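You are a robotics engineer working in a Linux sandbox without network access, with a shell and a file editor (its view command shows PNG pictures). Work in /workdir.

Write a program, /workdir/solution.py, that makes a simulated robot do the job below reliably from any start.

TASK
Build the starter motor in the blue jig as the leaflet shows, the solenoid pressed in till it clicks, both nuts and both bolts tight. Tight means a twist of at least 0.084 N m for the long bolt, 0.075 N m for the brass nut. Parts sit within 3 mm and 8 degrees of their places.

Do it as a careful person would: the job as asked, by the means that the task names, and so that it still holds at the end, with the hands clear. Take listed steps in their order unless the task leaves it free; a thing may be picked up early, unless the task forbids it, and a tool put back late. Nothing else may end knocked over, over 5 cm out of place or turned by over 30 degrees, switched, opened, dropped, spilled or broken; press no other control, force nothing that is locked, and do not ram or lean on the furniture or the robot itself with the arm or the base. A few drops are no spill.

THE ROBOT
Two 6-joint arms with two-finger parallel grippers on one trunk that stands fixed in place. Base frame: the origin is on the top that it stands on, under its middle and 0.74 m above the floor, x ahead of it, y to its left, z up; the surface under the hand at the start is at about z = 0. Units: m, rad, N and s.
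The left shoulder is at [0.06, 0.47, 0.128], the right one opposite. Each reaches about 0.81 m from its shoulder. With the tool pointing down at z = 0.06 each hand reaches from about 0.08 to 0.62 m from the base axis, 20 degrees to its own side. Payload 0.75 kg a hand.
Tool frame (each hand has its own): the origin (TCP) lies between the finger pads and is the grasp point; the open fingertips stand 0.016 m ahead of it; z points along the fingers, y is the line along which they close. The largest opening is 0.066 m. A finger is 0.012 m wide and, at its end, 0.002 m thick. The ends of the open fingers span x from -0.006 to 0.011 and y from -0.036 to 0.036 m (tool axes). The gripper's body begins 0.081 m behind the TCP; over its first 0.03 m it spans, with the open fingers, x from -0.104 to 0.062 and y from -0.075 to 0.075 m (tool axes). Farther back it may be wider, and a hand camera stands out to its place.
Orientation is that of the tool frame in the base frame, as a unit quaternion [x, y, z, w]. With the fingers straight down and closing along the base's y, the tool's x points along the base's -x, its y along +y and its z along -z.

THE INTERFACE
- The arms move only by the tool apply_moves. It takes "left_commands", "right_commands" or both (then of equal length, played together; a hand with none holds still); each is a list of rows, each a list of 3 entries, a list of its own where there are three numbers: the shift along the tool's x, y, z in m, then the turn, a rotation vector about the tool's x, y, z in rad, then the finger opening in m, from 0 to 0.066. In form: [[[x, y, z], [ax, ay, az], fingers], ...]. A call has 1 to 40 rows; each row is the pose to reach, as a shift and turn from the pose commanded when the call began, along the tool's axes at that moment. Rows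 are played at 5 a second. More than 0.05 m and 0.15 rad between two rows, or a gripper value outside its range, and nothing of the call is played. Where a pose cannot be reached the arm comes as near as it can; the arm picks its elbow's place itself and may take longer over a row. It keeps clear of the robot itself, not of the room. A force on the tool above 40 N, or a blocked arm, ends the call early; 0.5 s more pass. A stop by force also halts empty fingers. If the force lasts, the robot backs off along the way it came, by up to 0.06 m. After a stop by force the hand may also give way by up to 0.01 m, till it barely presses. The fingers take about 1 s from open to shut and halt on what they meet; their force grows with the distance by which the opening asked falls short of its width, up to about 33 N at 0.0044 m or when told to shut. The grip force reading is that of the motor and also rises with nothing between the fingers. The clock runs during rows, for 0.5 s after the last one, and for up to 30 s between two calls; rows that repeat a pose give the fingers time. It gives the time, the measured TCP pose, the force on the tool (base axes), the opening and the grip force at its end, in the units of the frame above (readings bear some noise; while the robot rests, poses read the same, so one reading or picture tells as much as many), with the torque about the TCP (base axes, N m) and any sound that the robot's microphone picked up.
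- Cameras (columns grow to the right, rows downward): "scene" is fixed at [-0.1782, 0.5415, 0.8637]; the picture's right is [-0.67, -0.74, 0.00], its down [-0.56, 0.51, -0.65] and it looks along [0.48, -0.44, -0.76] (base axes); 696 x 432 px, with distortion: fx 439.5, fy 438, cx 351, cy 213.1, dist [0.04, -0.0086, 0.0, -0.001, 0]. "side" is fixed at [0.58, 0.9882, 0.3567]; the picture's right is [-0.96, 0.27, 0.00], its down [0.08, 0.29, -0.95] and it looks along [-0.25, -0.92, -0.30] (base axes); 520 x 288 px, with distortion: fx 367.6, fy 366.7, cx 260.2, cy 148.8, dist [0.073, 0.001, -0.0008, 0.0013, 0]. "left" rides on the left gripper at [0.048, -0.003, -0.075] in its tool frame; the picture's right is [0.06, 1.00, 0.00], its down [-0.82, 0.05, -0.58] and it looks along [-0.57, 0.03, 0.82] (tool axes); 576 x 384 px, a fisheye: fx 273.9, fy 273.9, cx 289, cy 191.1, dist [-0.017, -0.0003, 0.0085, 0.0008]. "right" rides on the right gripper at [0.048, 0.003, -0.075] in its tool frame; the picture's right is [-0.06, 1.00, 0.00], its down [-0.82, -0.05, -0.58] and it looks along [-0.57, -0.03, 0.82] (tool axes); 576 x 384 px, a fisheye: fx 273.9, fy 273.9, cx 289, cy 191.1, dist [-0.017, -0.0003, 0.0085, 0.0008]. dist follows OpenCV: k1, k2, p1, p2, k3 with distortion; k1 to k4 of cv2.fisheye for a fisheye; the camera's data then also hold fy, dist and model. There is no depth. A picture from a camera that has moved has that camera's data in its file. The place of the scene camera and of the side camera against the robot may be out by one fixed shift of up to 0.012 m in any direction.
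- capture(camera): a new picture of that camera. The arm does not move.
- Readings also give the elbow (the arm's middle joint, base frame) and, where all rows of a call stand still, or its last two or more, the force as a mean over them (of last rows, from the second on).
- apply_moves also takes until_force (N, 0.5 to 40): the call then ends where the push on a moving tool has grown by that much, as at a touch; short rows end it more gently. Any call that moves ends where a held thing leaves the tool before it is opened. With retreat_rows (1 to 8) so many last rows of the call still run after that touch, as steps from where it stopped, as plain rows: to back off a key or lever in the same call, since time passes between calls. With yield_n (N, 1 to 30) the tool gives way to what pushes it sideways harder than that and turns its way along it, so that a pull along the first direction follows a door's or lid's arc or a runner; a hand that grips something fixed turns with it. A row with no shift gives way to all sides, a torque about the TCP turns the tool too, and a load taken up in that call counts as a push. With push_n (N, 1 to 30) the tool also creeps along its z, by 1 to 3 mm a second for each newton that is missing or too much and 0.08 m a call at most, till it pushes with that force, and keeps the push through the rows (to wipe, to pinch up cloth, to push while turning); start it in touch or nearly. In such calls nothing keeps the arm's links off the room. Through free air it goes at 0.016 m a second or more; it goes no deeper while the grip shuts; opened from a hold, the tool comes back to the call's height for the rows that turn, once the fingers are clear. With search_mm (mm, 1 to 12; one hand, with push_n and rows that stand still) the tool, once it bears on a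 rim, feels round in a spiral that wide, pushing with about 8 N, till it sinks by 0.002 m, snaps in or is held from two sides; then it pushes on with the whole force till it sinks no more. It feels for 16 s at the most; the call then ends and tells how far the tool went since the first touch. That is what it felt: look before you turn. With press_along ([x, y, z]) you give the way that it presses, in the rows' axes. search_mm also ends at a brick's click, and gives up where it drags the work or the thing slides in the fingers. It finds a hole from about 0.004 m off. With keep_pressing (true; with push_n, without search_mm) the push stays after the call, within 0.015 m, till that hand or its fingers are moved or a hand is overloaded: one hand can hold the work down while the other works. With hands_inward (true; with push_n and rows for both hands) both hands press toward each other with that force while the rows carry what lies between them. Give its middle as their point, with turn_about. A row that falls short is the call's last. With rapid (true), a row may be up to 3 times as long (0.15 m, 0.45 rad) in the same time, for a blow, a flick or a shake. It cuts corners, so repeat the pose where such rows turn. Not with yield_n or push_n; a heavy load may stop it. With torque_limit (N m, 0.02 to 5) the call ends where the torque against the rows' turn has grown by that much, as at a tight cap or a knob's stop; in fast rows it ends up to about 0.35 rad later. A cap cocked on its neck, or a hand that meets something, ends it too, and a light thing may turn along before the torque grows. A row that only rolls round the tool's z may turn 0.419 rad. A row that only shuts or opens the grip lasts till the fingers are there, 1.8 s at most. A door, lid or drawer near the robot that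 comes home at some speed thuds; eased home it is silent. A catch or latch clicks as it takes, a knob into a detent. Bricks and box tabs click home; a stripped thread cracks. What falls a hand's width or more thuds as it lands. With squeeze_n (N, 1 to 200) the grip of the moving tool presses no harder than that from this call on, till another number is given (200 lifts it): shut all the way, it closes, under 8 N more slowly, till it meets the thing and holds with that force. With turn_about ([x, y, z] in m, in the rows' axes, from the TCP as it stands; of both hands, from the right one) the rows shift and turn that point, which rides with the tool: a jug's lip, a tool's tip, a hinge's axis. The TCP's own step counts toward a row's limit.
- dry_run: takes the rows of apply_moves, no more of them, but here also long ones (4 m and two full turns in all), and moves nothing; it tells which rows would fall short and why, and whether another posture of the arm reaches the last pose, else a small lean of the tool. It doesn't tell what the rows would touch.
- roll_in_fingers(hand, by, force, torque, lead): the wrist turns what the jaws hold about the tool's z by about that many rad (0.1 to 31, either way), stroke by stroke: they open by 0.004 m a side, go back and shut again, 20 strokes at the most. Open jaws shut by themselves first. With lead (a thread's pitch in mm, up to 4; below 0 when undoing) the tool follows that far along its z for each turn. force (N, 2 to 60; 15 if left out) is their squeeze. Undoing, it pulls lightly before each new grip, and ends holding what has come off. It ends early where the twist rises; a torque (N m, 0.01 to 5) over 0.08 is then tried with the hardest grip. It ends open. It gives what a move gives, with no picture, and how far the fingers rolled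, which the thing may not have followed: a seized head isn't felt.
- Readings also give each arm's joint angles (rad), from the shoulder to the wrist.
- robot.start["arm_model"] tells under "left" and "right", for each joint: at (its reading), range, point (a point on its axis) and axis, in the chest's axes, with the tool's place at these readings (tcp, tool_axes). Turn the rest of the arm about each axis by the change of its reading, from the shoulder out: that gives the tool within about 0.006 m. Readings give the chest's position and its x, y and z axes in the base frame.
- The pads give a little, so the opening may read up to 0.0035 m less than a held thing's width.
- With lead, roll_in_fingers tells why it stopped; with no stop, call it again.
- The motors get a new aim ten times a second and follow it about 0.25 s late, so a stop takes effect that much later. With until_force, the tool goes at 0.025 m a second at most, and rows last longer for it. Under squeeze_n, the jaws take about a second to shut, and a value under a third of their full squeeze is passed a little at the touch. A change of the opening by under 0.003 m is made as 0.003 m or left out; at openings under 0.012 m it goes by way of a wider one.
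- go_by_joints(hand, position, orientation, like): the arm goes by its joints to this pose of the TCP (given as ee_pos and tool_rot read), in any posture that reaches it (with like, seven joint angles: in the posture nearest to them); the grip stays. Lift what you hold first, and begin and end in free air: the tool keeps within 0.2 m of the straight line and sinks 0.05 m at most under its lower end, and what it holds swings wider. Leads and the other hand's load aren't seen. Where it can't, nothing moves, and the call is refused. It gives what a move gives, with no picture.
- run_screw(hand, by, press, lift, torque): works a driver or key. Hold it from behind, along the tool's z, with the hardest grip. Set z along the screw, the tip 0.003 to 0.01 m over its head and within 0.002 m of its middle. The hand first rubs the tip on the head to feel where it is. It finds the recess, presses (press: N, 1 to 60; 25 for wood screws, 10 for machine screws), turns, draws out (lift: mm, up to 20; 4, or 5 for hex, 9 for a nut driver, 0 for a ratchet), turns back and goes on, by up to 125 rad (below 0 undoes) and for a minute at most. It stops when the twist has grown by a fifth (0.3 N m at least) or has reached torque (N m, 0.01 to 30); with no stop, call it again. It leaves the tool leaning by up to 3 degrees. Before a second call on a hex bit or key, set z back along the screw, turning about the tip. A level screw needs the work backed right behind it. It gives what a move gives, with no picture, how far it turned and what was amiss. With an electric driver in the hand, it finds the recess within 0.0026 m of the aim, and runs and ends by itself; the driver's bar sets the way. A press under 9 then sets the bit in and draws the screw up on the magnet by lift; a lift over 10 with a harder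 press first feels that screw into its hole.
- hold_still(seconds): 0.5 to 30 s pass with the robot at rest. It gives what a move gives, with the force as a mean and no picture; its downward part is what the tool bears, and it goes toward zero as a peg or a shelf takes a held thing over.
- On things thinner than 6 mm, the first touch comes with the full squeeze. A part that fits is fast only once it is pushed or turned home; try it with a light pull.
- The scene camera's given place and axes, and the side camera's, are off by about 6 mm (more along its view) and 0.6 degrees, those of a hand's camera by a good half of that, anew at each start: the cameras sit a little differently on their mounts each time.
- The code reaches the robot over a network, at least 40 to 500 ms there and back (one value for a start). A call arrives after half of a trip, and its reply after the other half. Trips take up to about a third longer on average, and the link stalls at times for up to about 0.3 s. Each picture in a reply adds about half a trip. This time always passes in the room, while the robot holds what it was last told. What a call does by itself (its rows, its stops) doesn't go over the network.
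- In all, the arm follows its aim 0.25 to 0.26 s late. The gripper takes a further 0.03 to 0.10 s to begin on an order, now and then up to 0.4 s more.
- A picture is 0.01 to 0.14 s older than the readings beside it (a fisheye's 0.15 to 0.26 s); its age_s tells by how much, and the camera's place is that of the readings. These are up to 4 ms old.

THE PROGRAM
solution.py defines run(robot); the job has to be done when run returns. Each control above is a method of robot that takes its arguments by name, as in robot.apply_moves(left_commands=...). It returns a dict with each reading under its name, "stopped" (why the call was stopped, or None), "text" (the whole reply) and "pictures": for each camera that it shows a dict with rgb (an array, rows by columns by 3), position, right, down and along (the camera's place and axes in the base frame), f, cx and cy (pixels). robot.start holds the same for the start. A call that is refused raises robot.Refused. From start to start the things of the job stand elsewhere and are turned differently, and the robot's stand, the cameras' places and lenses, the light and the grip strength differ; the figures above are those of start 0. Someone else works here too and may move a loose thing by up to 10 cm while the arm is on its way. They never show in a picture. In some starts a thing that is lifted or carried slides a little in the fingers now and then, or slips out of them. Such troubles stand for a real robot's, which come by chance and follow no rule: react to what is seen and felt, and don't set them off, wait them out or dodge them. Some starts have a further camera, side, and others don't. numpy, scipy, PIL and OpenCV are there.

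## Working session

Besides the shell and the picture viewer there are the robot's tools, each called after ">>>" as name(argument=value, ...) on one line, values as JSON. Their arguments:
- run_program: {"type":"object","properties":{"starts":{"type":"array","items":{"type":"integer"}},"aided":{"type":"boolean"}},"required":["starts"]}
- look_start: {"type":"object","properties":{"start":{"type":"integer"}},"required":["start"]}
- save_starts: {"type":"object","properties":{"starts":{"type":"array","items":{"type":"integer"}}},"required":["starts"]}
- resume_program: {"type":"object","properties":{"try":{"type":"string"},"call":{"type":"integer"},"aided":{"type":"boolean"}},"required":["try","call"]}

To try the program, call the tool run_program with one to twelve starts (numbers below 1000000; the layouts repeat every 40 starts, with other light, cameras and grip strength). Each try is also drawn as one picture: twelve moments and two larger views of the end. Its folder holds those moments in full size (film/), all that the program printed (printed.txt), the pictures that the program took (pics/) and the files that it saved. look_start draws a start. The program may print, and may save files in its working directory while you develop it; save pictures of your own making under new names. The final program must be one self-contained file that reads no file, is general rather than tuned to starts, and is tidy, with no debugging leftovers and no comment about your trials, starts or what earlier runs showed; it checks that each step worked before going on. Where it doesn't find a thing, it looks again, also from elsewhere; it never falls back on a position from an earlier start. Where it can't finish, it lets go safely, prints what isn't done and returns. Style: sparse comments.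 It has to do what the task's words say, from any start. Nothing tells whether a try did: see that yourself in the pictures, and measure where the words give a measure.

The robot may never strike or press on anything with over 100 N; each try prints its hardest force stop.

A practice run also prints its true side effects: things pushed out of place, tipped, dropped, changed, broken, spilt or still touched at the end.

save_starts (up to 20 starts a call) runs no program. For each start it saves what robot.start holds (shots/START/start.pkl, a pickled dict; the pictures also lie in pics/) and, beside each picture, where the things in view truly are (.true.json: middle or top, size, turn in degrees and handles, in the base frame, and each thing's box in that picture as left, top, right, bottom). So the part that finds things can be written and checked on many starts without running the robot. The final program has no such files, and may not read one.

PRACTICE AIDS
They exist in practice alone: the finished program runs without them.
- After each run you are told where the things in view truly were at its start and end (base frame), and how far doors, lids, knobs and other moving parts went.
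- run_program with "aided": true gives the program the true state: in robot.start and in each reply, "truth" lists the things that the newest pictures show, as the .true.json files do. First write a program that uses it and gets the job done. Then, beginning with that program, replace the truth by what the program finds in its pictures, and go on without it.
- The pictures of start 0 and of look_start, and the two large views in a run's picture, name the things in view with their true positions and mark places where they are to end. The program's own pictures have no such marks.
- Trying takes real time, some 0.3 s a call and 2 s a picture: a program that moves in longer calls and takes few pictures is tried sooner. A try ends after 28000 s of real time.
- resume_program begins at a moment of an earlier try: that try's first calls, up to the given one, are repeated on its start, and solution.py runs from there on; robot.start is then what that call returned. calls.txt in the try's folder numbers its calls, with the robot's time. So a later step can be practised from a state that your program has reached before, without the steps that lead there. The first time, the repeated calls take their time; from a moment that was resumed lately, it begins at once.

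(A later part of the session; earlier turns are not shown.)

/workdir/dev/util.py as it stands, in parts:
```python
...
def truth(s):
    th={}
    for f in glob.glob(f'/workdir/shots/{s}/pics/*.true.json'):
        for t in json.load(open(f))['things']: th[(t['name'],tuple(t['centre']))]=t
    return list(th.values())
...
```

```bash
cd /workdir; cat src/d_vision.py src/e_arm.py
```

```text
# ---------------------------------------------------------------- pictures and model fitting

class Picture:
    def __init__(self, data):
        self.rgb = np.asarray(data['rgb'], np.uint8)
        self.size = np.array(self.rgb.shape[1::-1])
        self.focal = np.array([data['f'], data.get('fy', data['f'])])
        self.centre = np.array([data['cx'], data['cy']])
        self.dist = np.array(data.get('dist', np.zeros(5)), float)
        self.fisheye = data.get('model') == 'fisheye'
        axes = np.array([data['right'], data['down'], data['along']]).T
        self.given = pose(data['position'], Rotation.from_matrix(axes).as_matrix())
        self.blocked = np.zeros(self.rgb.shape[:2], np.uint8)
        if self.fisheye:
            self.blocked += 1
            cv2.circle(self.blocked, tuple(int(c) for c in self.centre), 280, 0, -1)
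        self._slopes = None

    @property
    def slopes(self):
        if self._slopes is None:
            tone = np.sqrt(cv2.GaussianBlur(self.rgb.astype('f4'), (0, 0), 0.7) + 6) * 20
            mix = np.array([[0.3, 0.5, 0.2], [0.7, 0, -0.7], [-0.4, 0.8, -0.4]], 'f4')
            tone = cv2.transform(tone, mix)
            self._slopes = [cv2.Scharr(tone, -1, *d, scale=1 / 32) for d in ((1, 0), (0, 1))]
        return self._slopes

    def pixels(self, points):
        """Pixels of points given in the camera's frame."""
        x, y, z = np.moveaxis(points, -1, 0)
        k = self.dist
        if self.fisheye:
            r = np.maximum(np.hypot(x, y), 1e-9)
            angle = np.minimum(np.arctan2(r, z), 1.5)
            a2 = angle * angle
            scale = angle * (1 + a2 * (k[0] + a2 * (k[1] + a2 * (k[2] + a2 * k[3])))) / r
            return np.stack([x * scale, y * scale], -1) * self.focal + self.centre
        z = np.maximum(z, 0.4 * np.hypot(x, y) + 1e-9)
        x, y = x / z, y / z
        r2 = np.minimum(x * x + y * y, 1.5)
        scale = 1 + r2 * (k[0] + r2 * (k[1] + r2 * k[4]))
        return np.stack([x * scale + 2 * k[2] * x * y + k[3] * (r2 + 2 * x * x),
                         y * scale + 2 * k[3] * x * y + k[2] * (r2 + 2 * y * y)], -1) * self.focal + self.centre

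    def rays(self, pixels):
        """Unit directions of pixels in the camera's frame."""
        want = flat = (np.asarray(pixels, float) - self.centre) / self.focal
        for _ in range(4):
            r = np.maximum(np.linalg.norm(flat, axis=-1, keepdims=True), 1e-9)
            rays = np.concatenate([flat * np.sin(r) / r, np.cos(r)] if self.fisheye else [flat, r * 0 + 1], -1)
            flat = flat + want - (self.pixels(rays) - self.centre) / self.focal
        return unit(rays)

    def shows(self, pixels):
        inside = ((pixels > 2) & (pixels < self.size - 3)).all(-1)
        u, v = np.moveaxis(np.where(inside[..., None], pixels + 0.5, 0).astype(int), -1, 0)
        return inside & (self.blocked[v, u] == 0)

    def contrast(self, pixels, normals):
        """Strength of the edges that cross the normals at these (n, m, 2) pixels."""
        where = pixels.astype('f4')
        gx, gy = (cv2.remap(g, where, None, cv2.INTER_LINEAR) for g in self.slopes)
        nx, ny = normals.T.astype('f4')[:, :, None, None]
        across, along = gx * nx + gy * ny, gy * nx - gx * ny
        return np.sqrt(np.maximum((across * across - 1.5 * along * along).sum(-1), 0))


def in_sight(picture, shape, M, points, normals, screens):
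    """Which surface points of a shape at M (camera frame) the picture shows."""
    seen = picture.shows(picture.pixels(apply(M, points)))
    lifted = points + normals * shape.cell * 1.1
    for other, N in [(shape, M), *screens]:
        k = np.flatnonzero(seen)
        back = inv(N)
        seen[k] = ~other.hides(apply(back @ M, lifted[k]), back[:3, 3])
    return seen


def outline(picture, shape, M, screens=(), most=400):
    """Indices of the shape's edge samples that should show as edges."""
    eye = inv(M)[:3, 3].astype('f4')
    a, b = np.einsum('fij,ij->fi', shape.faces, eye - shape.points)
    k = np.flatnonzero(np.where(shape.crease, (a > 0) | (b > 0), a * b < 0))
    k = k[picture.shows(picture.pixels(apply(M, shape.points[k])))][:3 * most]
    return k[in_sight(picture, shape, M, shape.points[k], unit(shape.faces[:, k].sum(0)), screens)][:most]


def across_edges(picture, shape, M, k):
    """Pixels of edge samples, the normals there, and how a twist of the shape moves them."""
    points = shape.points[k].astype(float)
    steps = np.r_[np.zeros((1, 3)), np.eye(3) * 1e-5][:, None]
    pixels = picture.pixels(apply(M, points + steps))
    motion = (pixels[1:] - pixels[0]) / 1e-5
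    along = unit(np.einsum('anp,na->np', motion, shape.tangents[k]))
    normals = along[:, ::-1] * [1, -1]
    J = np.einsum('anp,np->na', motion, normals)
    return pixels[0], normals, np.c_[J, np.cross(points, J)]


class Guess:
    """A pose to be fitted, with its spread (m and rad) about a pivot, along the outer frame's axes."""

    def __init__(self, T, place, angle, pivot=(0, 0, 0)):
        self.T = self.prior = T
        A = adjoint(pose(-apply(T, pivot)) @ T)
        self.weight = A.T @ np.diag(np.r_[np.ones(3) / place, np.ones(3) / angle] ** 2) @ A
        self.spread = np.linalg.inv(self.weight)

    def moved(self):
        return untwist(inv(self.prior) @ self.T)


class Sight:
    """A shape in a picture. Both poses are chains of matrices and guesses, multiplied in order."""

    def __init__(self, picture, camera, shape, place, screens=(), trust=1.0):
        self.picture, self.camera, self.shape, self.place = picture, camera, shape, place
        self.screens, self.trust = screens, trust
        self.k = np.zeros(0, int)

    @staticmethod
    def product(chain):
        T = np.eye(4)
        for link in chain:
            T = T @ (link.T if isinstance(link, Guess) else link)
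        return T

    def relative(self):
        return inv(self.product(self.camera)) @ self.product(self.place)

    def levers(self):
        """For each guess, the twist of the shape (own frame) per twist of the guess."""
        back = inv(self.product(self.place))
        for chain, sign in ((self.place, 1), (self.camera, -1)):
            for i, link in enumerate(chain):
                if isinstance(link, Guess):
                    yield link, sign * adjoint(back @ self.product(chain[:i + 1]))

    def choose(self):
        view = inv(self.product(self.camera))
        screens = [(shape, view @ self.product(chain)) for shape, chain in self.screens]
        self.k = outline(self.picture, self.shape, self.relative(), screens)

    def search(self, reach):
        """Finds the edges within reach pixels of each sample."""
        pixels, normals, self.J = across_edges(self.picture, self.shape, self.relative(), self.k)
        steps = np.arange(-reach - 1, reach + 2.0)
        g = self.picture.contrast(pixels[:, None] + steps[:, None] * normals[:, None], normals)
        a, b, c = g[:, :-2], g[:, 1:-1], g[:, 2:]
        peak = (b > a) & (b >= c)
        self.offsets = steps[1:-1] + peak * 0.5 * (a - c) / np.minimum(a - 2 * b + c, -1e-6)
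        self.strength = peak * b * b / (b * b + 16) * np.sqrt(b / (b.max(1, keepdims=True) + 1e-6))

    def pull(self, moved, blur):
        gap = self.offsets - moved[:, None]
        w = self.strength * np.exp(-0.5 * (gap / blur) ** 2)
        total = w.sum(1) + 1e-9
        return (w * gap).sum(1) / total, total / (total + 0.25)

    def match(self):
        """The share of the expected edges that are there, 0 to 1."""
        if len(self.k) < 8:
            return 0.0
        self.search(3)
        return float(np.minimum((self.strength * np.exp(-0.5 * (self.offsets / 0.9) ** 2)).sum(1), 1).mean())


def fit(sights, guesses, blurs=(4, 2.5, 1.5, 1, 0.7)):
    """Moves the guesses until the model edges lie on the picture's, from coarse to fine."""
    slot = {id(g): slice(6 * i, 6 * i + 6) for i, g in enumerate(guesses)}
    n = 6 * len(guesses)
    for stage, blur in enumerate(blurs):
        rows = []
        for s in sights:
            if stage in (0, 2):
                s.choose()
            if len(s.k) >= 8:
                s.search(int(2.5 * blur + 2))
                A = np.zeros((6, n))
                for guess, lever in s.levers():
                    if id(guess) in slot:
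                        A[:, slot[id(guess)]] += lever
                rows.append((s, s.J @ A))
        away = np.concatenate([g.moved() for g in guesses])
        prior = np.zeros((n, n))
        for g in guesses:
            prior[slot[id(g)], slot[id(g)]] = g.weight
        x, H = np.zeros(n), prior
        for _ in range(4):
            H, b = prior.copy(), -prior @ (away + x)
            for s, J in rows:
                gap, w = s.pull(J @ x, blur)
                w = w * s.trust * min(0.5, 60 / len(w)) / (0.15 + 0.3 * blur * blur)
                H += (J.T * w) @ J
                b += J.T @ (w * gap)
            x += np.linalg.solve(H, b)
        spread = np.linalg.inv(H)
        for g in guesses:
            g.T = g.T @ twist(x[slot[id(g)]])
            g.spread = spread[slot[id(g)], slot[id(g)]]


def slide(picture, shape, M, reach, screens=(), most=90):
    """The best score of the shape's outline within reach pixels, and the pose that gives it."""
    k = outline(picture, shape, M, screens, most)
    if len(k) < 12:
        return 0.0, M
    pixels, normals, _ = across_edges(picture, shape, M, k)
    steps = np.arange(-reach, reach + 1, 1.5)
    moves = np.stack(np.meshgrid(steps, steps), -1).reshape(-1, 2)
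    g = picture.contrast(pixels[:, None] + moves, normals)
    score = (g / (g + 5)).mean(0)
    middle = pixels.mean(0)
    return float(score.max()), between(*picture.rays([middle, middle + moves[score.argmax()]])) @ M



# ---------------------------------------------------------------- arms

ELBOW, FOREARM, HAND = np.array([0.0596, 0, 0.3]), 0.3, 0.1997
JOINT_AXES = (2, 1, 1, 2, 1, 2)
JOINT_LOW = np.array([-2.9, -1.5, 0.45, -2.3, 0.25, -2.98])
JOINT_HIGH = np.array([2.9, 1.18, 2.9, 2.3, 2.14, 2.98])
STIFFNESS = np.array([43, 200, 210, 10, 37, 10.0])
PLAY = np.array([1.8, 9, 5.8, 2, 3.6, 1.5]) * MM
DOWN = np.diag([-1.0, 1, -1, 1])
OPEN = 0.066


class Trouble(Exception):
    """A step didn't go as planned."""


def spin(axis, angles):
    T = np.tile(np.eye(4), np.shape(angles) + (1, 1))
    a, b = (axis + 1) % 3, (axis + 2) % 3
    T[..., a, a] = T[..., b, b] = np.cos(angles)
    T[..., b, a] = np.sin(angles)
    T[..., a, b] = -T[..., b, a]
    return T


def links(base, q):
    """The frame after each joint; the last is the tool's."""
    frames, T = [], base
    for j, axis in enumerate(JOINT_AXES):
        T = T @ pose({2: ELBOW, 3: FOREARM * EZ, 5: HAND * EZ}.get(j, 0)) @ spin(axis, q[..., j])
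        frames.append(T)
    return frames


def joints_for(T):
    """Joint angles for tool poses in the shoulder's frame; a pose out of reach gives a straight elbow."""
    x, y, z = np.moveaxis(T[..., :3, 3] - HAND * T[..., :3, 2], -1, 0)
    upper, bend, span = norm(ELBOW), np.arctan2(ELBOW[0], ELBOW[2]), np.sqrt(x * x + y * y + z * z)
    a = np.arccos(np.clip((upper ** 2 + span ** 2 - FOREARM ** 2) / (2 * upper * span), -1, 1))
    b = np.arccos(np.clip((span ** 2 - upper ** 2 - FOREARM ** 2) / (2 * upper * FOREARM), -1, 1))
    waist, shoulder, elbow = np.arctan2(y, x), np.arctan2(np.hypot(x, y), z) - a - bend, b + bend
    M = spin(1, -shoulder - elbow) @ spin(2, -waist) @ T
    return np.stack([waist, shoulder, elbow, np.arctan2(M[..., 1, 2], M[..., 0, 2]),
                     np.arccos(np.clip(M[..., 2, 2], -1, 1)), np.arctan2(M[..., 2, 1], -M[..., 2, 0])], -1)


def slack(q):
    """How far joint angles are from their nearest limit."""
    return np.minimum(q - JOINT_LOW, JOINT_HIGH - q).min(-1)


def jacobian(frames):
    """Twist of the tool, in its own frame, per turn of each joint."""
    back = inv(frames[-1])
    return np.array([adjoint(back @ T)[:, 3 + axis] for T, axis in zip(frames, JOINT_AXES)]).T


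def steps_between(poses):
    moves = np.linalg.norm(np.diff(poses[:, :3, 3], axis=0), axis=1)
    cosines = (np.einsum('nij,nij->n', poses[1:, :3, :3], poses[:-1, :3, :3]) - 1) / 2
    return moves, np.arccos(np.clip(cosines, -1, 1))


class Arm:
    """One arm. Poses are true ones: the readings, corrected by what the cameras have shown."""

    def __init__(self, robot, name):
        self.robot, self.name, self.side = robot, name, 1 if name == 'left' else -1
        self.shoulder = pose(np.add(robot.start['chest position'], (0.06, 0.47 * self.side, 0)))
        self.base = self.fitted = self.shoulder
        self.zero, self.tip, self.sightings = np.zeros(6), np.eye(4), []
        self.read(robot.start)
        self.aim, self.aimed, self.opening = self.reading, self.q, OPEN
        self.mount = inv(self.reading) @ Picture(robot.start['pictures'][name]).given
        self.sag, self.play, self.doubt = np.array([0, -9, -7, 0, -3, 0]) * MM, PLAY.copy(), 3.0
        self.adrift, self.held, self.grip, self.sounds = True, None, None, []

    def read(self, reply):
        def get(key):
            return np.array(reply[f'{self.name}_{key}'], float)

        self.reading = pose(get('ee_pos'), Rotation.from_quat(get('tool_rot')).as_matrix())
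        q = get('joint angles')[[0, 1, 3, 4, 5, 6]] * np.where(np.array(JOINT_AXES) == 2, -self.side, 1)
        frames = links(self.shoulder, q)
        self.q = q + np.linalg.pinv(jacobian(frames)[:3], 0.05) @ (inv(frames[-1]) @ self.reading)[:3, 3]
        self.gap, self.force, self.torque = float(get('finger_gap')), get('wrist_force'), get('torque')
        self.squeeze = float(get('grip_force'))

    def frames(self, q):
        frames = links(self.base, q + self.zero)
        return frames[:-1] + [frames[-1] @ self.tip]

    @property
    def tool(self):
        return self.frames(self.q)[-1]

    def solve(self, T):
        return joints_for(inv(self.base) @ T @ inv(self.tip)) - self.zero

    def learn(self, q, tool, spread):
        """Refits the joints' zeros and both ends of the arm to every true tool pose seen so far."""
        weight = np.linalg.inv(spread + np.diag([0.0007] * 3 + [0.003] * 3) ** 2)
        self.sightings = [s for s in self.sightings if np.abs(s[0] - q).max() > 0.15] + [(q, tool, weight)]
        self.base = self.fitted
        prior = np.repeat([0.012, 0.035, 0.006, 0.003, 0.003, 0.003], 3) ** -2.0
        for _ in range(2):
            away = np.r_[self.zero, untwist(inv(self.shoulder) @ self.base), untwist(self.tip)]
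            H, b = np.diag(prior), -prior * away
            for q, tool, weight in self.sightings:
                frames = self.frames(q)
                A = np.c_[jacobian(frames), adjoint(inv(frames[-1]) @ self.base), np.eye(6)]
                miss = untwist(inv(frames[-1]) @ tool)
                weight = weight / max(1, miss @ weight @ miss / 30) ** 0.5
                H, b = H + A.T @ weight @ A, b + A.T @ weight @ miss
            x = np.linalg.solve(H, b)
            self.zero, self.base, self.tip = self.zero + x[:6], self.base @ twist(x[6:12]), self.tip @ twist(x[12:])
        self.fitted = self.base

    def correct(self, tool):
        """Takes this as the tool's true pose, for moves nearby."""
        self.base = tool @ inv(self.tool) @ self.base

    def line(self, T, step=0.012):
        """Joint angles along the straight line from the tool to T."""
        start = self.tool
        move = untwist(inv(start) @ T)
        n = int(max(norm(move[:3]) / step, norm(move[3:]) / (step * 8))) + 1
        path = self.solve(np.array([start @ twist(move * (i + 1) / n) for i in range(n)]))
        if slack(path).min() < -0.06 or np.abs(np.diff(np.r_[[self.q], path], axis=0)).max() > 0.6:
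            raise Trouble(f"the {self.name} arm can't reach along that line")
        return path

    def _paced(self, path, speed, ease):
        """One set of joint angles per row, at this speed, slowing toward the end."""
        path = np.r_[[self.q], path]
        fine = np.concatenate([np.linspace(a, b, int(np.abs(b - a).max() / 0.02) + 1, endpoint=False)
                               for a, b in zip(path, path[1:])] + [path[-1:]])
        moves, turns = steps_between(links(self.shoulder, fine)[-1])
        rows = np.r_[0, np.cumsum(np.max([moves / (0.2 * speed), turns / min(0.135, 3 * speed),
                                          np.abs(np.diff(fine, axis=0)).max(1) / 0.2], 0) + 1e-9)]
        marks = np.linspace(0, rows[-1], int(rows[-1]) + 2)
        if ease and rows[-1] > 0.5:
            marks = np.r_[marks[:-1], marks[-1] - marks[1] * np.array([0.45, 0.12, 0])]
        return np.array([np.interp(marks, rows, column) for column in fine.T]).T

    def follow(self, path, speed=0.2, opening=None, push=None, free=True, ease=True, rest=0, **limits):
        """Plays a joint path, leading each joint by its friction, and by a push (N) if one is given."""
        points = self._paced(np.array(path), speed, ease)
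        ways, way = [], np.zeros(6)
        for i, step in enumerate(np.diff(points, axis=0)):
            ahead = points[min(i + 6, len(points) - 1)] - points[i]
            way = np.where((np.abs(ahead) > 0.0004) & (ahead * step > 0), np.sign(step), way)
            ways.append(way)
        idle = np.clip((self.aimed - self.q - self.sag) / self.play, -0.6, 0.6)
        ways = np.array(ways)
        aims = points[1:] + self.sag + self.play * np.where(ways == 0, idle, ways)
        if push is not None:
            frames = self.frames(points[-1])
            give = jacobian(frames)[:3].T @ (push @ frames[-1][:3, :3]) / STIFFNESS
            aims = np.r_[aims, aims[-1] + np.linspace(0, give, int(norm(push) / 4) + 2)[1:]]
        self.opening = self.opening if opening is None else min(opening, OPEN)
        whole = self._send(np.r_[aims, np.tile(aims[-1], (rest, 1))], **limits)
        self.doubt += 0.03 + min(1.0, 2 * np.abs(points[-1] - points[0]).max() ** 2)
        if whole and free and push is None:
            way = way * (np.abs(points[-1] - points[max(0, len(points) - 7)]) > 0.0004)
            surprise = np.clip(self.aimed - self.q - self.sag - self.play * way, -0.03, 0.03) * (way != 0)
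            gain = self.doubt / (self.doubt + 1)
            self.sag, self.doubt = self.sag + gain * surprise, gain
            far = np.abs(points[-1] - points[0]) > 0.008
            self.play = np.clip(self.play + 0.06 * (1 - gain) * surprise * way * far, 0.6 * PLAY, 1.5 * PLAY)
        return whole

    def _send(self, aims, **limits):
        aims = np.r_[[self.aimed], aims]
        moves, turns = steps_between(links(self.shoulder, aims)[-1])
        parts = np.maximum(moves / 0.046, turns / 0.14).astype(int) + 1
        aims = np.concatenate([np.linspace(a, b, n + 1)[1:] for a, b, n in zip(aims, aims[1:], parts)])
        for batch in np.array_split(aims, -(-len(aims) // 40)):
            poses = links(self.shoulder, batch)[-1]
            rows = [[xi[:3].tolist(), xi[3:].tolist(), self.opening] for xi in map(untwist, inv(self.aim) @ poses)]
            reply = self.call('apply_moves', **{f'{self.name}_commands': rows}, **limits)
            self.aim, self.aimed = poses[-1], batch[-1]
            if reply['stopped'] or 'short' in reply['text']:
                self.lose_aim()
                return False
        return True

    def call(self, control, **arguments):
        reply = getattr(self.robot, control)(**arguments)
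        self.read(reply)
        self.sounds.append(reply['text'])
        return reply

    def lose_aim(self):
        self.aim, self.aimed, self.adrift = self.reading, self.q, True

    def find_aim(self):
        """In free air, makes the robot's commanded pose a known one again."""
        if self.adrift:
            aim = links(self.shoulder, self.aimed)[-1]
            self.call('go_by_joints', hand=self.name, position=aim[:3, 3].tolist(),
                      orientation=Rotation.from_matrix(aim[:3, :3]).as_quat().tolist(),
                      like=np.insert(self.aimed * np.where(np.array(JOINT_AXES) == 2, -self.side, 1), 2, 0).tolist())
            self.aim, self.adrift = aim, False

    def go(self, T, speed=0.1, within=None, **options):
        """Moves the tool straight to T, with up to three corrections to come within that distance."""
        whole = self.follow(self.line(T), speed, **options)
        for _ in range(3 if within and whole else 0):
            miss = untwist(inv(self.tool) @ T)
            if norm(miss[:3]) + 0.03 * norm(miss[3:]) > within:
                whole = self.follow(self.line(T), 0.03)
        return whole

    def set_fingers(self, opening, **limits):
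        self.opening = min(opening, OPEN)
        self._send(self.aimed[None], **limits)

    def load_changed(self):
        self.doubt += 2

    def picture(self):
        reply = self.robot.capture(camera=self.name)
        self.read(reply)
        return Picture(reply['pictures'][self.name])
```

```bash
cd /workdir; cat dev/lib.py dev/util.py dev/calib.py dev/build.py dev/x2.py dev/b3.py; cat dev/sub.py dev/tpl.py; cat dev/bundle.py
```

```text
import glob,pickle,json,time,sys,os
for _f in sorted(glob.glob('/workdir/src/[a-y]_*.py')): exec(compile(open(_f).read(),_f,'exec'))
np.set_printoptions(precision=2,suppress=True,linewidth=170)
from util import save,tile,start,truth,loadpic
def crop(pic,M,shape,n=300,half=None,marks=(),gamma=0.75,centre=None):
    c=apply(M,shape.middle if centre is None else centre); half=half or shape.radius*1.0
    d=unit(c); up=M[:3,2]
    if abs(d@up)>0.97: up=np.array([0,1.,0])
    r=unit(np.cross(d,up)); dn=np.cross(d,r); f=half/norm(c)
    u,v=np.meshgrid(np.linspace(-f,f,n),np.linspace(-f,f,n))
    uv=pic.pixels(d+u[...,None]*r+v[...,None]*dn).astype('f4')
    im=(255*(cv2.remap(pic.rgb,uv,None,cv2.INTER_CUBIC)/255.)**gamma).astype(np.uint8)
    for P,col in marks:
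        q=np.c_[P@r,P@dn]/(P@d)[:,None]; q=((q/f+1)/2*(n-1)).round().astype(int)
        q=q[((q>=0)&(q<n-1)).all(1)]; im[q[:,1],q[:,0]]=col; im[q[:,1],q[:,0]+1]=col
    return im
def draw(s,n=300,**kw):
    M=s.relative(); k=outline(s.picture,s.shape,M,[(sh,inv(s.product(s.camera))@s.product(ch)) for sh,ch in s.screens],most=3000)
    return crop(s.picture,M,s.shape,n,marks=[(apply(M,s.shape.points[k]),(255,0,0))],**kw)
def label(im,t):
    cv2.putText(im,str(t),(2,12),0,0.42,(0,0,0),3); cv2.putText(im,str(t),(2,12),0,0.42,(255,255,0),1); return im
import numpy as np, cv2, json, pickle, glob, os
from scipy.spatial.transform import Rotation as Rot
np.set_printoptions(precision=4,suppress=True,linewidth=170)
def loadpic(path):
    d=json.load(open(path[:-4]+'.json')); d['rgb']=cv2.imread(path)[:,:,::-1].copy()
    for k in ('position','right','down','along','dist'): d[k]=np.array(d[k],float)
    return d
def camR(p): return np.array([p['right'],p['down'],p['along']]).T
def project(p,X):
    X=np.asarray(X,float); c=(X-p['position'])@camR(p); k=p['dist']
    if p['model']=='fisheye':
        r=np.hypot(c[...,0],c[...,1]); th=np.arctan2(r,c[...,2]); t2=th*th
        s=th*(1+t2*(k[0]+t2*(k[1]+t2*(k[2]+t2*k[3]))))/np.maximum(r,1e-12)
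        x,y=c[...,0]*s,c[...,1]*s
    else:
        a,b=c[...,0]/c[...,2],c[...,1]/c[...,2]; r2=a*a+b*b; s=1+r2*(k[0]+r2*(k[1]+r2*k[4]))
        x=a*s+2*k[2]*a*b+k[3]*(r2+2*a*a); y=b*s+k[2]*(r2+2*b*b)+2*k[3]*a*b
    return np.stack([p['cx']+p['f']*x,p['cy']+p['fy']*y],-1)
def ray(p,uv):
    uv=np.asarray(uv,float); x=(uv[...,0]-p['cx'])/p['f']; y=(uv[...,1]-p['cy'])/p['fy']; k=p['dist']
    if p['model']=='fisheye':
        td=np.hypot(x,y); th=td.copy()
        for _ in range(8):
            t2=th*th; th=td/(1+t2*(k[0]+t2*(k[1]+t2*(k[2]+t2*k[3]))))
        s=np.sin(th)/np.maximum(td,1e-12); c=np.stack([x*s,y*s,np.cos(th)],-1)
    else:
        a,b=x.copy(),y.copy()
        for _ in range(10):
            r2=a*a+b*b; s=1+r2*(k[0]+r2*(k[1]+r2*k[4]))
            a,b=(x-2*k[2]*a*b-k[3]*(r2+2*a*a))/s,(y-k[2]*(r2+2*b*b)-2*k[3]*a*b)/s
        c=np.stack([a,b,np.ones_like(a)],-1); c/=np.linalg.norm(c,axis=-1,keepdims=True)
    return c@camR(p).T
def onplane(p,uv,z=0):
    d=ray(p,uv); return p['position']+d*((z-p['position'][2])/d[...,2])[...,None]
def ortho(p,x0,x1,y0,y1,res=0.001,z=0):
    xs=np.arange(x1,x0,-res); ys=np.arange(y1,y0,-res)
    X=np.stack([*np.meshgrid(xs,ys,indexing='ij'),np.full((len(xs),len(ys)),z)],-1)
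    uv=project(p,X).astype(np.float32)
    return cv2.remap(p['rgb'],uv[...,0],uv[...,1],cv2.INTER_CUBIC)
def start(s): return pickle.load(open(f'/workdir/shots/{s}/start.pkl','rb'))
def truth(s):
    th={}
    for f in glob.glob(f'/workdir/shots/{s}/pics/*.true.json'):
        for t in json.load(open(f))['things']: th[(t['name'],tuple(t['centre']))]=t
    return list(th.values())
def save(name,rgb,k=1):
    if k!=1: rgb=cv2.resize(rgb,None,fx=k,fy=k,interpolation=cv2.INTER_CUBIC if k>1 else cv2.INTER_AREA)
    cv2.imwrite(f'/workdir/tmp/{name}.png',np.ascontiguousarray(rgb[:,:,::-1]) if rgb.ndim==3 else rgb)
def tile(ims,cols):
    h=max(i.shape[0] for i in ims); w=max(i.shape[1] for i in ims); rows=(len(ims)+cols-1)//cols
    out=np.zeros((rows*h,cols*w,3),np.uint8)
    for k,i in enumerate(ims):
        if i.ndim==2: i=np.dstack([i]*3)
        out[k//cols*h:k//cols*h+i.shape[0],k%cols*w:k%cols*w+i.shape[1]]=i
    return out
from lib import *
NAMES={'nose casting':'nose','pinion clutch':'pinion','ring gear':'ring','planet carrier':'carrier','planet gear':'planet','bearing plate':'bearing','armature':'armature','magnet barrel':'barrel','solenoid plunger':'plunger','brush plate':'brushes','brush cover':'cover','new solenoid':'solenoid','long bolt':'bolt'}
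S={k[5:]:f() for k,f in list(globals().items()) if k.startswith('make_')}
def truepose(t):
    sh=S[NAMES[t['name']]]; R=rz(t['yaw']*DEG)
    if t['name']=='brush plate': R=R@turn(-t['tilt']*DEG*np.cross(EZ,unit((*EYE,0))))
    return pose(t['centre'])@R@pose(-sh.middle)
def block_fingers(pic,gap=0.066):
    k=gap/0.066
    for s in (-1,1):
        poly=np.array([(78*k,135),(72*k,170),(125,384),(300,384),(300,160),(200,170)]); poly[:,0]=289+s*poly[:,0]
        cv2.fillPoly(pic.blocked,[poly.astype(np.int32)],1)
def views(name,starts=(10,14,24,38),maxtilt=2):
    out=[]
    for s in starts:
        for n,yaw,tilt,p in pickle.load(open(f'../runs/009_start{s}/log.pkl','rb'))+(pickle.load(open('../runs/007_start10/log.pkl','rb')) if s==10 else []):
            if NAMES.get(n)!=name: continue
            pic=Picture(p); block_fingers(pic)
            ts=[t for t in truth(s) if t['name']==n and t['tilt']<=maxtilt]
            if not ts: continue
            t=min(ts,key=lambda t:norm(pic.pixels(apply(inv(pic.given),t['centre']))-[289,120]))
            if norm(pic.pixels(apply(inv(pic.given),t['centre']))-[289,115])>30: continue
            out.append((s,pic,t))
    return out
def solve(name,**kw):
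    res=[]
    for s,pic,t in views(name,**kw):
        sh=S[name]; M0=inv(pic.given)@truepose(t); best=None
        for sc in (0.94,0.97,1,1.03,1.06):
            M=pose(apply(M0,sh.middle)*(sc-1))@M0
            r=slide(pic,sh,M,36)
            if best is None or r[0]>best[0]: best=r
        g=Guess(best[1],0.005,0.04,sh.middle); si=Sight(pic,[],sh,[g]); fit([si],[g],(3,2.5,2,1.5,1,0.7)); res.append((s,si,si.match()))
    return res
def tomo(res,rmax,z0,z1,at=(0,0),res_mm=0.2,thr=0.0):
    r,z=np.meshgrid(np.arange(0.3,rmax,res_mm),np.arange(z1,z0,-res_mm)); acc=np.zeros(r.shape)
    for s,si,m in res:
        if m<thr: continue
        M=si.relative(); pic=si.picture; gx,gy=pic.slopes
        for a in np.linspace(0,2*np.pi,40,endpoint=False):
            P=np.stack([r*np.cos(a)+at[0],r*np.sin(a)+at[1],z],-1)*MM; t=np.array([-np.sin(a),np.cos(a),0])*1e-5
            uv=pic.pixels(apply(M,P)); n=unit(pic.pixels(apply(M,P+t))-uv)[...,::-1]*[1,-1]; w=uv.astype('f4')
            X=cv2.remap(gx,w,None,1); Y=cv2.remap(gy,w,None,1); nx,ny=n[...,:1],n[...,1:]
            g=np.sqrt(np.maximum(((X*nx+Y*ny)**2-4*(Y*nx-X*ny)**2).sum(-1),0)); acc+=g/(g+12)
    acc-=0.8*cv2.GaussianBlur(acc,(0,0),12); return acc,r,z
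if __name__=='__main__':
    ims=[]
    for name in sys.argv[2:]:
        res=solve(name); print(name,[(s,round(m,2)) for s,_,m in res]); k=int(sys.argv[1])
        res=[res[i] for i in np.linspace(0,len(res)-1,k).astype(int)]
        ims+=[label(draw(si,360),f'{s} {m:.2f}') for s,si,m in res]
    save('o',tile(ims,4))
def show_map(acc,xs,ys,k,title='',segs=()):
    a=acc-np.percentile(acc,25); a=np.clip(a/np.percentile(a,99.7),0,1)
    im=cv2.cvtColor(cv2.resize((a*255).astype(np.uint8),None,fx=k,fy=k,interpolation=cv2.INTER_CUBIC),cv2.COLOR_GRAY2RGB)
    px=lambda x:int(round(((x-xs[0])/(xs[1]-xs[0])+0.5)*k-0.5)); py=lambda y:int(round(((y-ys[0])/(ys[1]-ys[0])+0.5)*k-0.5))
    st=5 if abs(xs[1]-xs[0])/k<0.16 else 10
    for x in range(-200,200,st):
        if xs.min()<=x<=xs.max():
            cv2.putText(im,str(x),(px(x)-6,im.shape[0]-3),0,0.35,(0,255,255),1)
            for y in range(-200,200,st):
                if ys.min()<=y<=ys.max(): cv2.drawMarker(im,(px(x),py(y)),(0,160,255),cv2.MARKER_CROSS,3)
    for y in range(-200,200,st):
        if ys.min()<=y<=ys.max(): cv2.putText(im,str(y),(0,py(y)+3),0,0.35,(0,255,255),1)
    for x,y in segs: cv2.circle(im,(px(x),py(y)),2,(255,0,0),-1)
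    return label(im,title)
def rzmap(res,rmax,z0,z1,at=(0,0),k=1.6,title='',res_mm=0.2):
    acc,r,z=tomo(res,rmax,z0,z1,at,res_mm); sh=res[0][1].shape
    pts=[p for s in sh.solids if isinstance(s,Turned) and norm(s.at-at)<0.6 for p in s.outline if p[0]>0]
    return show_map(acc,r[0],z[:,0],k,title,pts)
def zmap(res,z,x0,x1,y0,y1,res_mm=0.3,k=1.2,plane=None):
    x,y=np.meshgrid(np.arange(x0,x1,res_mm),np.arange(y1,y0,-res_mm)); acc=0
    for s,si,m in res:
        P=np.stack([x,y,x*0+z] if plane is None else ([x,x*0+z,y] if plane=='y' else [x*0+z,x,y]),-1)*MM; uv=si.picture.pixels(apply(si.relative(),P)).astype('f4')
        g=np.sqrt(sum((cv2.remap(g,uv,None,1)**2).sum(-1) for g in si.picture.slopes)); acc=acc+g/(g+10)
    sh=res[0][1].shape; ax={None:2,'y':1,'x':0}[plane]; P=sh.points[sh.crease&(abs(sh.points[:,ax]/MM-z)<1.2)]/MM
    im=show_map(acc,x[0],y[:,0],k,f'{plane or "z"}={z}')
    for p in np.delete(P,ax,1):
        u,v=int(round((p[0]-x0)/res_mm*k)),int(round((y1-p[1])/res_mm*k))
        if 0<=u<im.shape[1] and 0<=v<im.shape[0]: im[v,u]=(255,0,0)
    return im
def row(ims):
    h=max(i.shape[0] for i in ims); return np.hstack([np.pad(i,((0,h-i.shape[0]),(0,4),(0,0))) for i in ims])
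def col(ims):
    h=max(i.shape[1] for i in ims); return np.vstack([np.pad(i,((0,4),(0,h-i.shape[1]),(0,0))) for i in ims])
import glob,sys
files=sorted(glob.glob('/workdir/src/*.py'))+['/workdir/dev/'+a for a in sys.argv[1:]]
open('/workdir/solution.py','w').write(''.join(open(f).read() for f in files))

import pickle
def run(robot):
    log=[]
    a=Arm(robot,'left'); a.find_aim()
    T=pose((0.3,0.1,0.25))@rz(-1.0)@ry(-0.6)@DOWN; a.follow([a.solve(T)])
    def step(tag,d,n=1,hold=0,**k):
        q=a.aimed; a._send(np.array([q+np.array(d)*MM*min(1,(i+1)/n) for i in range(n+hold)]),**k); log.append((tag,a.aimed,a.q,a.aim,a.reading))
    for i in range(6): step('zero',[0]*6)
    for i in range(3): step('pre',[10]*6)
    for i in range(14): step('tiny',[0.3]*6)
    for i in range(14): step('small',[3]*6)
    for i in range(14): step('big',[-15]*6,3)
    for i in range(14): step('hold',[15]*6,3,5)
    for i in range(8): step('zero',[0]*6,1,2)
    pickle.dump(log,open('log.pkl','wb'))
from bundle import *
FK='fo fkx fbx fx0 fx1'.split()
def ld(p,own=True):
    def f():
        pic=Picture(p)
        if own: pic.blocked[300:]=1
        return pic
    return f
mounts={}; views=[]
def fingers(cc,pc,gap): return [('fingerp',cc,pc+[shift(y=gap/2)],[('fingerm',pc+[shift(y=-gap/2)])]),('fingerm',cc,pc+[shift(y=-gap/2)],[('fingerp',pc+[shift(y=gap/2)])])]
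import functools
@functools.cache
def both(gap): return Shape([Convex(DARK,o.hull.points+[0,sg*gap*500,0]) for n,sg in(('fingerp',1),('fingerm',-1)) for o in S[n].solids],2,1.5)
def add(key,p,T,gap):
    pic=Picture(p); nominal=inv(T)@pic.given
    if key not in mounts:
        g=mounts[key]=Guess(nominal,0.002,0.005)
        pic=ld(p)(); two=both(gap); M=inv(nominal); k=outline(pic,two,M,most=3000); k=k[two.points[k,2]>-0.03][:150]; px,nr,_=across_edges(pic,two,M,k)
        offs=np.array([(a,b,c) for a in np.arange(-5,5.1,.7) for b in np.arange(-5,5.1,.7) for c in np.arange(-5,5.1,1.25)])*MM
        c=pic.contrast(pic.pixels(apply(M,two.points[k])[:,None]-offs),nr); g.T=nominal@pose(offs[(c/(c+8)).mean(0).argmax()])
        ss=[Sight(ld(p)(),c,S[n],pl) for n,c,pl,_ in fingers([g],[],gap)]; fit(ss,[g],(2,1.5))
    views.append((ld(p),None,fingers([mounts[key]],[],gap)))
for s in (10,5,3,22):
    for p in pickle.load(open(f'../runs/008_start{s}/log.pkl','rb'))[32:]: add((s,p['hand']),p,pose(p['tp'],p['tR']),p['gap'])
for s in range(40):
    st=start(s)
    for h in ('left','right'): add((s,h),st['pictures'][h],pose(st[h+'_ee_pos'],Rotation.from_quat(st[h+'_tool_rot']).as_matrix()),st[h+'_finger_gap'])
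side=[]
for x in pickle.load(open('../runs/009_start10/log.pkl','rb')):
    if x[0]=='finger':
        p=x[3]; pic=Picture(p); M=inv(pic.given)@pose(*p['other'])
        two=both(0.04)
        M=max((slide(pic,two,pose(M[:3,3]*(k-1))@M,40) for k in (0.9,0.95,1,1.05,1.1)),key=lambda r:r[0])[1]
        g=Guess(M,0.01,0.06); fit([Sight(pic,[],two,[g])],[g]); views+=[(ld(p,False),None,fingers([],[g],0.04))]*2; side.append(g)
adjust(views,list(mounts.values())+side,(3,2,2,1.5,1,1,0.8),names=['fingerp','fingerm'],only=FK,sigma=3)
d=np.array([untwist(g.T@inv(g.prior))[3:].tolist()+(g.T[:3,3]-g.prior[:3,3]).tolist() for g in mounts.values()]); print(d.mean(0)*1e3,d.std(0)*1e3)
print({k:v for k,v in tpl.parse()[2].items() if k in FK})
ims=[]
for load,_,items in [views[i] for i in (0,2,3,12,-1,-5,-7,-9)]:
    pic=load(); im=cv2.resize((255*(pic.rgb/255.)**0.6).astype(np.uint8),None,fx=2,fy=2)
    for n,cc,pc,scr in items:
        si=Sight(pic,cc,S[n],pc); si.choose(); uv=((pic.pixels(apply(si.relative(),S[n].points[si.k]))+0.25)*2).round().astype(int); im[uv[:,1],uv[:,0]]=(255,0,0); im[uv[:,1],uv[:,0]+1]=(255,0,0)
    ims.append(im[240:560,250:900] if cc else im[60:380,420:745])
save('o',col([tile(ims[:4],2),tile(ims[4:],4)]))
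pickle.dump({k:g.T for k,g in mounts.items()},open('mounts.pkl','wb'))
print(d[:8,3:]*1e3)
def sub(name,text,f='/workdir/dev/models.tpl'):
    s=open(f).read(); a=s.find(f'def make_{name}(')
    if a<0: s=s.rstrip('\n')+'\n\n\n'+text.strip('\n')+'\n\n'
    else:
        b=s.find('\n\n\n',a); b=len(s.rstrip('\n')) if b<0 else b; s=s[:a]+text.strip('\n')+s[b:]
    open(f,'w').write(s)
import re
TPL='/workdir/dev/models.tpl'
def parse():
    t=open(TPL).read(); vals={}; n=[0]; owner={}
    parts=re.split('«(.*?)»',t); keys=[]
    cur='-'
    for i in range(1,len(parts),2):
        m=re.findall(r'def make_(\w+)',parts[i-1]); cur=m[-1] if m else cur
        s=parts[i]
        if '=' in s: k,v=s.split('='); vals[k]=float(v); keys.append((k,'def'))
        elif re.match(r'-?\d',s): n[0]+=1; k=f'{cur}.{n[0]}'; vals[k]=float(s); keys.append((k,'anon'))
        else: k=s; keys.append((s,'use'))
        owner.setdefault(k,set()).add(cur)
    return parts,keys,vals,owner
def render(parts,keys,vals,digits=6,template=False):
    out=list(parts)
    for i,(k,kind) in zip(range(1,len(parts),2),keys):
        v=f'{round(vals[k],digits):.10g}'
        out[i]=v if not template else '«'+{'def':f'{k}={v}','anon':v,'use':k}[kind]+'»'
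    return ''.join(out)
def write(parts,keys,vals):
    open(TPL,'w').write(render(parts,keys,vals,2,True)); open('/workdir/src/c_models.py','w').write(render(parts,keys,vals,1))
if __name__=='__main__':
    p,k,v,o=parse(); write(p,k,v); print(len(v))
from wcam import *
import tpl
from scipy.spatial import cKDTree
G=globals()
class Raw:
    def __init__(s,solids,step=2.0,cell=1.0):
        s.P,s.T=(np.concatenate(x) for x in list(zip(*(e for o in solids for e in o.edges(step))))[:2])
def build(parts,keys,vals,names,raw=False):
    ns=dict(G)
    if raw: ns['Shape']=Raw
    exec(tpl.render(parts,keys,vals),ns); return {n:ns['make_'+n]() for n in names}
def derivs(parts,keys,vals,owner,names,free):
    S=build(parts,keys,vals,names); D={n:({},) for n in names}; D={n:{} for n in names}
    for k in free:
        own=names if '-' in owner[k] else [n for n in names if n in owner[k]]
        v=dict(vals); v[k]+=0.004
        for n,r in build(parts,keys,v,own,True).items():
            sh=S[n]; P=sh.points.astype(float)/MM; tree=cKDTree(np.c_[r.P,np.abs(r.T)*0.2])
            dist,j=tree.query(np.c_[P,np.abs(sh.tangents)*0.2],k=2); j=np.where((dist[:,1]<0.03)&(dist[:,0]<0.0005),j[:,1],j[:,0])
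            d=(r.P[j]-P)/0.004; d[np.linalg.norm(d,axis=1)>4]=0; d[np.abs(d)<0.02]=0
            if d.any(): D[n][k]=d.astype('f4')
    return S,{n:(list(d),np.stack(list(d.values()),-1)) for n,d in D.items() if d}
def adjust(views,guesses,blurs,names=None,sigma=1.5,only=None,tight=()):
    """views: list of (loader, cam guess or None, [(name, camchain, placechain, screens)])"""
    parts,keys,vals,owner=tpl.parse(); v0=dict(vals)
    names=names or sorted({x[0] for v in views for x in v[2]}|{y[0] for v in views for x in v[2] for y in x[3]})
    free=[k for k in vals if ('-' in owner[k] and only is None) or owner[k]&set(only or names) or k in (only or ())]
    for blur in blurs:
        t0=time.time(); S_,D=derivs(parts,keys,vals,owner,names,free); S.update(S_)
        pi={k:i for i,k in enumerate(free)}; np_=len(free); slot={id(g):np_+6*i+np.arange(6) for i,g in enumerate(guesses)}; n=np_+6*len(guesses)
        data=[]; ms={}
        for load,cam,items in views:
            pic=load(); rows=[]
            for name,cc,pc,scr in items:
                si=Sight(pic,cc,S[name],pc,[(S[a],b) for a,b in scr]); si.choose(); si.k=si.k[:250]
                if len(si.k)<10: continue
                m=si.match(); ms.setdefault(name,[]).append(m)
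                if m<0.25 and blur<1.1: continue
                si.search(int(2.5*blur+2)); cols=[];Js=[]; Jc=np.zeros((len(si.k),6))
                if name in D:
                    ks,d=D[name]; cols.append([pi[k] for k in ks]); Js.append(np.einsum('na,nak->nk',si.J[:,:3],d[si.k])*MM)
                for g,lev in si.levers():
                    if g is cam: Jc=si.J@lev
                    elif id(g) in slot: cols.append(slot[id(g)]); Js.append(si.J@lev)
                if not cols: cols=[[0]]; Js=[np.zeros((len(si.k),1))]
                dist=norm(apply(si.relative(),si.shape.middle)); si.picture=None; si.J=None; si.offsets=si.offsets.astype('f4'); si.strength=si.strength.astype('f4')
                rows.append((si,np.concatenate(cols),np.hstack(Js).astype('f4'),Jc.astype('f4'),min(1,0.18/dist)**2))
            data.append((cam,rows))
        x=np.zeros(n); xc=np.zeros((len(data),6))
        for it in range(5):
            H=np.zeros((n,n)); b=np.zeros(n); keep=[]
            sg=np.array([0.1 if k in tight else sigma for k in free])
            H[range(np_),range(np_)]=30/sg**2; b[:np_]=-30*(np.array([vals[k]-v0[k] for k in free])+x[:np_])/sg**2
            for g in guesses:
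                i=slot[id(g)]; H[np.ix_(i,i)]+=g.weight*3; b[i]-=3*g.weight@(g.moved()+x[i])
            for vi,(cam,rows) in enumerate(data):
                Hc=cam.weight.copy() if cam else np.eye(6); bc=-cam.weight@(cam.moved()+xc[vi]) if cam else np.zeros(6); B=np.zeros((6,n))
                for si,cols,J,Jc,tr in rows:
                    gap,w=si.pull(J@x[cols]+Jc@xc[vi],blur); w=w*tr*min(0.5,60/len(w))/(0.15+0.3*blur*blur)
                    Jw=J.T*w; np.add.at(H,np.ix_(cols,cols),Jw@J); np.add.at(b,cols,Jw@gap); Hc+=(Jc.T*w)@Jc; bc+=Jc.T@(w*gap); np.add.at(B.T,cols,Jw@Jc)
                u=np.flatnonzero(B.any(0)); B=B[:,u]; Hi=np.linalg.inv(Hc); H[np.ix_(u,u)]-=B.T@Hi@B; b[u]-=B.T@Hi@bc; keep.append((u,B,Hi,bc))
            dx=np.linalg.solve(H,b)*1.3; x+=dx
            for vi,(u,B,Hi,bc) in enumerate(keep): xc[vi]+=Hi@(bc*1.3-B@dx[u])
        for k in free: vals[k]+=x[pi[k]]
        for g in guesses: g.T=g.T@twist(x[slot[id(g)]])
        for vi,(cam,_) in enumerate(data):
            if cam: cam.T=cam.T@twist(xc[vi])
        print(blur,f'{time.time()-t0:.0f}s',' '.join(f'{k[:4]} {np.median(v):.2f}' for k,v in ms.items()),flush=True)
    tpl.write(parts,keys,vals); S.update(build(parts,keys,vals,names))
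    print(' '.join(f'{k}:{v0[k]:.1f}>{vals[k]:.1f}' for k in free if abs(vals[k]-v0[k])>0.6))
```

View /workdir/start0/pics/000_scene.png

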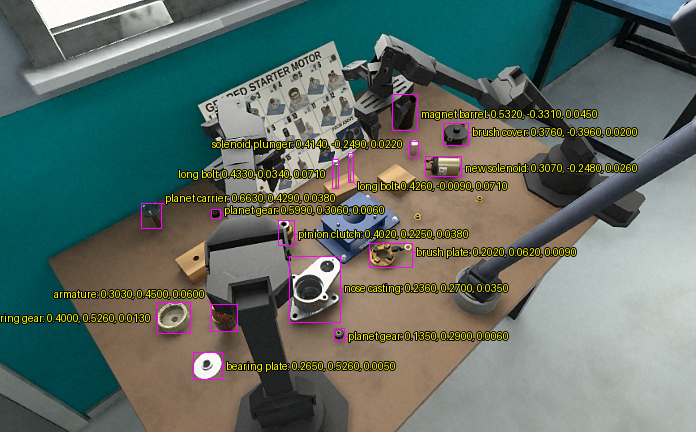

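```bash
cd /workdir/dev; python3 -c "
from util import *
for t in truth(0): print({k:v for k,v in t.items() if k!='box'})
f=json.load(open(glob.glob('/workdir/shots/0/pics/*scene*.true.json')[0])); print([k for k in f]); print({k:v for k,v in f.items() if k!='things'})
"; ls ../tmp | head -80; cat wcam.py | head -40
```

```text
{'name': 'nose casting', 'centre': [0.236, 0.27, 0.035], 'size': [0.156, 0.104, 0.07], 'yaw': -78.0, 'tilt': 0, 'foot_top_z': [0.0, 0.07]}
{'name': 'pinion clutch', 'centre': [0.402, 0.225, 0.038], 'size': [0.04, 0.04, 0.076], 'yaw': -6.0, 'tilt': 0, 'foot_top_z': [0.0, 0.076]}
{'name': 'ring gear', 'centre': [0.4, 0.526, 0.013], 'size': [0.06, 0.06, 0.025], 'yaw': 11.0, 'tilt': 0, 'foot_top_z': [0.0, 0.025]}
{'name': 'planet carrier', 'centre': [0.663, 0.429, 0.038], 'size': [0.043, 0.043, 0.076], 'yaw': -55.0, 'tilt': 0, 'foot_top_z': [0.0, 0.077]}
{'name': 'planet gear', 'centre': [0.599, 0.306, 0.006], 'size': [0.018, 0.018, 0.012], 'yaw': 108.0, 'tilt': 0, 'foot_top_z': [0.0, 0.012]}
{'name': 'planet gear', 'centre': [0.135, 0.29, 0.006], 'size': [0.018, 0.018, 0.012], 'yaw': -6.0, 'tilt': 0, 'foot_top_z': [0.0, 0.012]}
{'name': 'planet gear', 'centre': [0.204, 0.434, 0.006], 'size': [0.018, 0.018, 0.012], 'yaw': 86.0, 'tilt': 0, 'foot_top_z': [0.0, 0.012]}
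{'name': 'bearing plate', 'centre': [0.265, 0.526, 0.005], 'size': [0.054, 0.054, 0.01], 'yaw': -9.0, 'tilt': 0, 'foot_top_z': [0.0, 0.01]}
{'name': 'armature', 'centre': [0.303, 0.45, 0.06], 'size': [0.045, 0.045, 0.12], 'yaw': -107.0, 'tilt': 0, 'foot_top_z': [0.0, 0.12]}
{'name': 'magnet barrel', 'centre': [0.532, -0.331, 0.045], 'size': [0.066, 0.066, 0.09], 'yaw': -131.0, 'tilt': 0, 'foot_top_z': [0.0, 0.09]}
{'name': 'solenoid plunger', 'centre': [0.414, -0.249, 0.022], 'size': [0.022, 0.022, 0.044], 'yaw': 80.0, 'tilt': 0, 'foot_top_z': [0.0, 0.044]}
{'name': 'brush plate', 'centre': [0.202, 0.062, 0.009], 'size': [0.108, 0.066, 0.031], 'yaw': -123.0, 'tilt': 8, 'foot_top_z': [-0.014, 0.033]}
{'name': 'brush cover', 'centre': [0.376, -0.396, 0.02], 'size': [0.071, 0.099, 0.039], 'yaw': -168.0, 'tilt': 0, 'foot_top_z': [0.0, 0.039]}
{'name': 'new solenoid', 'centre': [0.307, -0.248, 0.026], 'size': [0.053, 0.053, 0.097], 'yaw': 43.0, 'tilt': 91, 'foot_top_z': [-0.001, 0.054]}
{'name': 'long bolt', 'centre': [0.433, 0.034, 0.071], 'size': [0.013, 0.013, 0.134], 'yaw': -101.0, 'tilt': 1, 'foot_top_z': [0.004, 0.139]}
{'name': 'long bolt', 'centre': [0.426, -0.009, 0.071], 'size': [0.013, 0.013, 0.134], 'yaw': -101.0, 'tilt': 0, 'foot_top_z': [0.004, 0.139]}
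['time_s', 'things']
{'time_s': 0.0}
lay.py
lay2.py
o.png
o2.png
scene0.png
scene1.png
scene2.png
scene3.png
from calib import *
def mask_fingers(pic,gap=0.066):
    k=gap/0.066
    for s in (-1,1):
        poly=np.array([(76*k,137),(76*k,170),(128,384),(300,384),(300,185),(235,185),(100,140)]); poly[:,0]=289+s*poly[:,0]
        cv2.fillPoly(pic.blocked,[poly.astype(np.int32)],1)
def world_cam(p,s,extra=(),rel=None):
    pic=Picture(p); mask_fingers(pic)
    things=[(S[NAMES[t['name']]],truepose(t),t['name']) for t in truth(s) if (t['tilt']<=1 or t['tilt']==8) and t['name'] in NAMES and t['name'] not in('long bolt',)]+list(extra)
    things=[x for x in things if pic.shows(pic.pixels(apply(inv(pic.given)@x[1],x[0].middle))) and norm(apply(x[1],x[0].middle)-pic.given[:3,3])<0.5]
    if len(things)<2: return None
    P=[];Tn=[];W=[]
    for sh,T,_ in things:
        M=inv(pic.given)@T; k=outline(pic,sh,M,most=60)
        if len(k): P.append(apply(M,sh.points[k])); Tn.append(sh.tangents[k]@M[:3,:3].T)
    P=np.concatenate(P); Tn=np.concatenate(Tn)
    n=unit(pic.pixels(P+Tn*1e-5)-pic.pixels(P))[:,::-1]*[1,-1]
    best=(0,None); st=np.arange(-0.11,0.111,0.008)
    Rs=np.array([turn((a,b,0))[:3,:3] for a in st for b in st])
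    for c in np.arange(-0.08,0.081,0.016):
        Q=np.einsum('rij,nj->nri',Rs,P@rz(c)[:3,:3].T); g=pic.contrast(pic.pixels(Q),n); sc=(g/(g+6)).mean(0)
        if sc.max()>best[0]: best=(sc.max(),pose(axes=Rs[sc.argmax()])@rz(c))
    g=Guess(pic.given@inv(best[1]),0.01,0.05); ss=[Sight(pic,[g],sh,[T]) for sh,T,_ in things]
    fit(ss,[g],(4,3,2.5,2,1.5,1,0.7)); m=[x.match() for x in ss]
    return pic,g,ss,m
if __name__=='__main__':
    out=[]
    for s in (10,5,3,22):
        log=pickle.load(open(f'../runs/008_start{s}/log.pkl','rb'))[:32]
        for i,p in enumerate(log):
            r=world_cam(p,s)
            if r is None: continue
            pic,g,ss,m=r; d=untwist(inv(pic.given)@g.T)
            if s==10: print(i,p['hand'],len(ss),np.round(np.mean(m),2),d[:3]*1e3,d[3:]/DEG)
            out.append((s,i,g.T,np.mean(m),len(ss)))
    pickle.dump(out,open('wcam.pkl','wb'))
```

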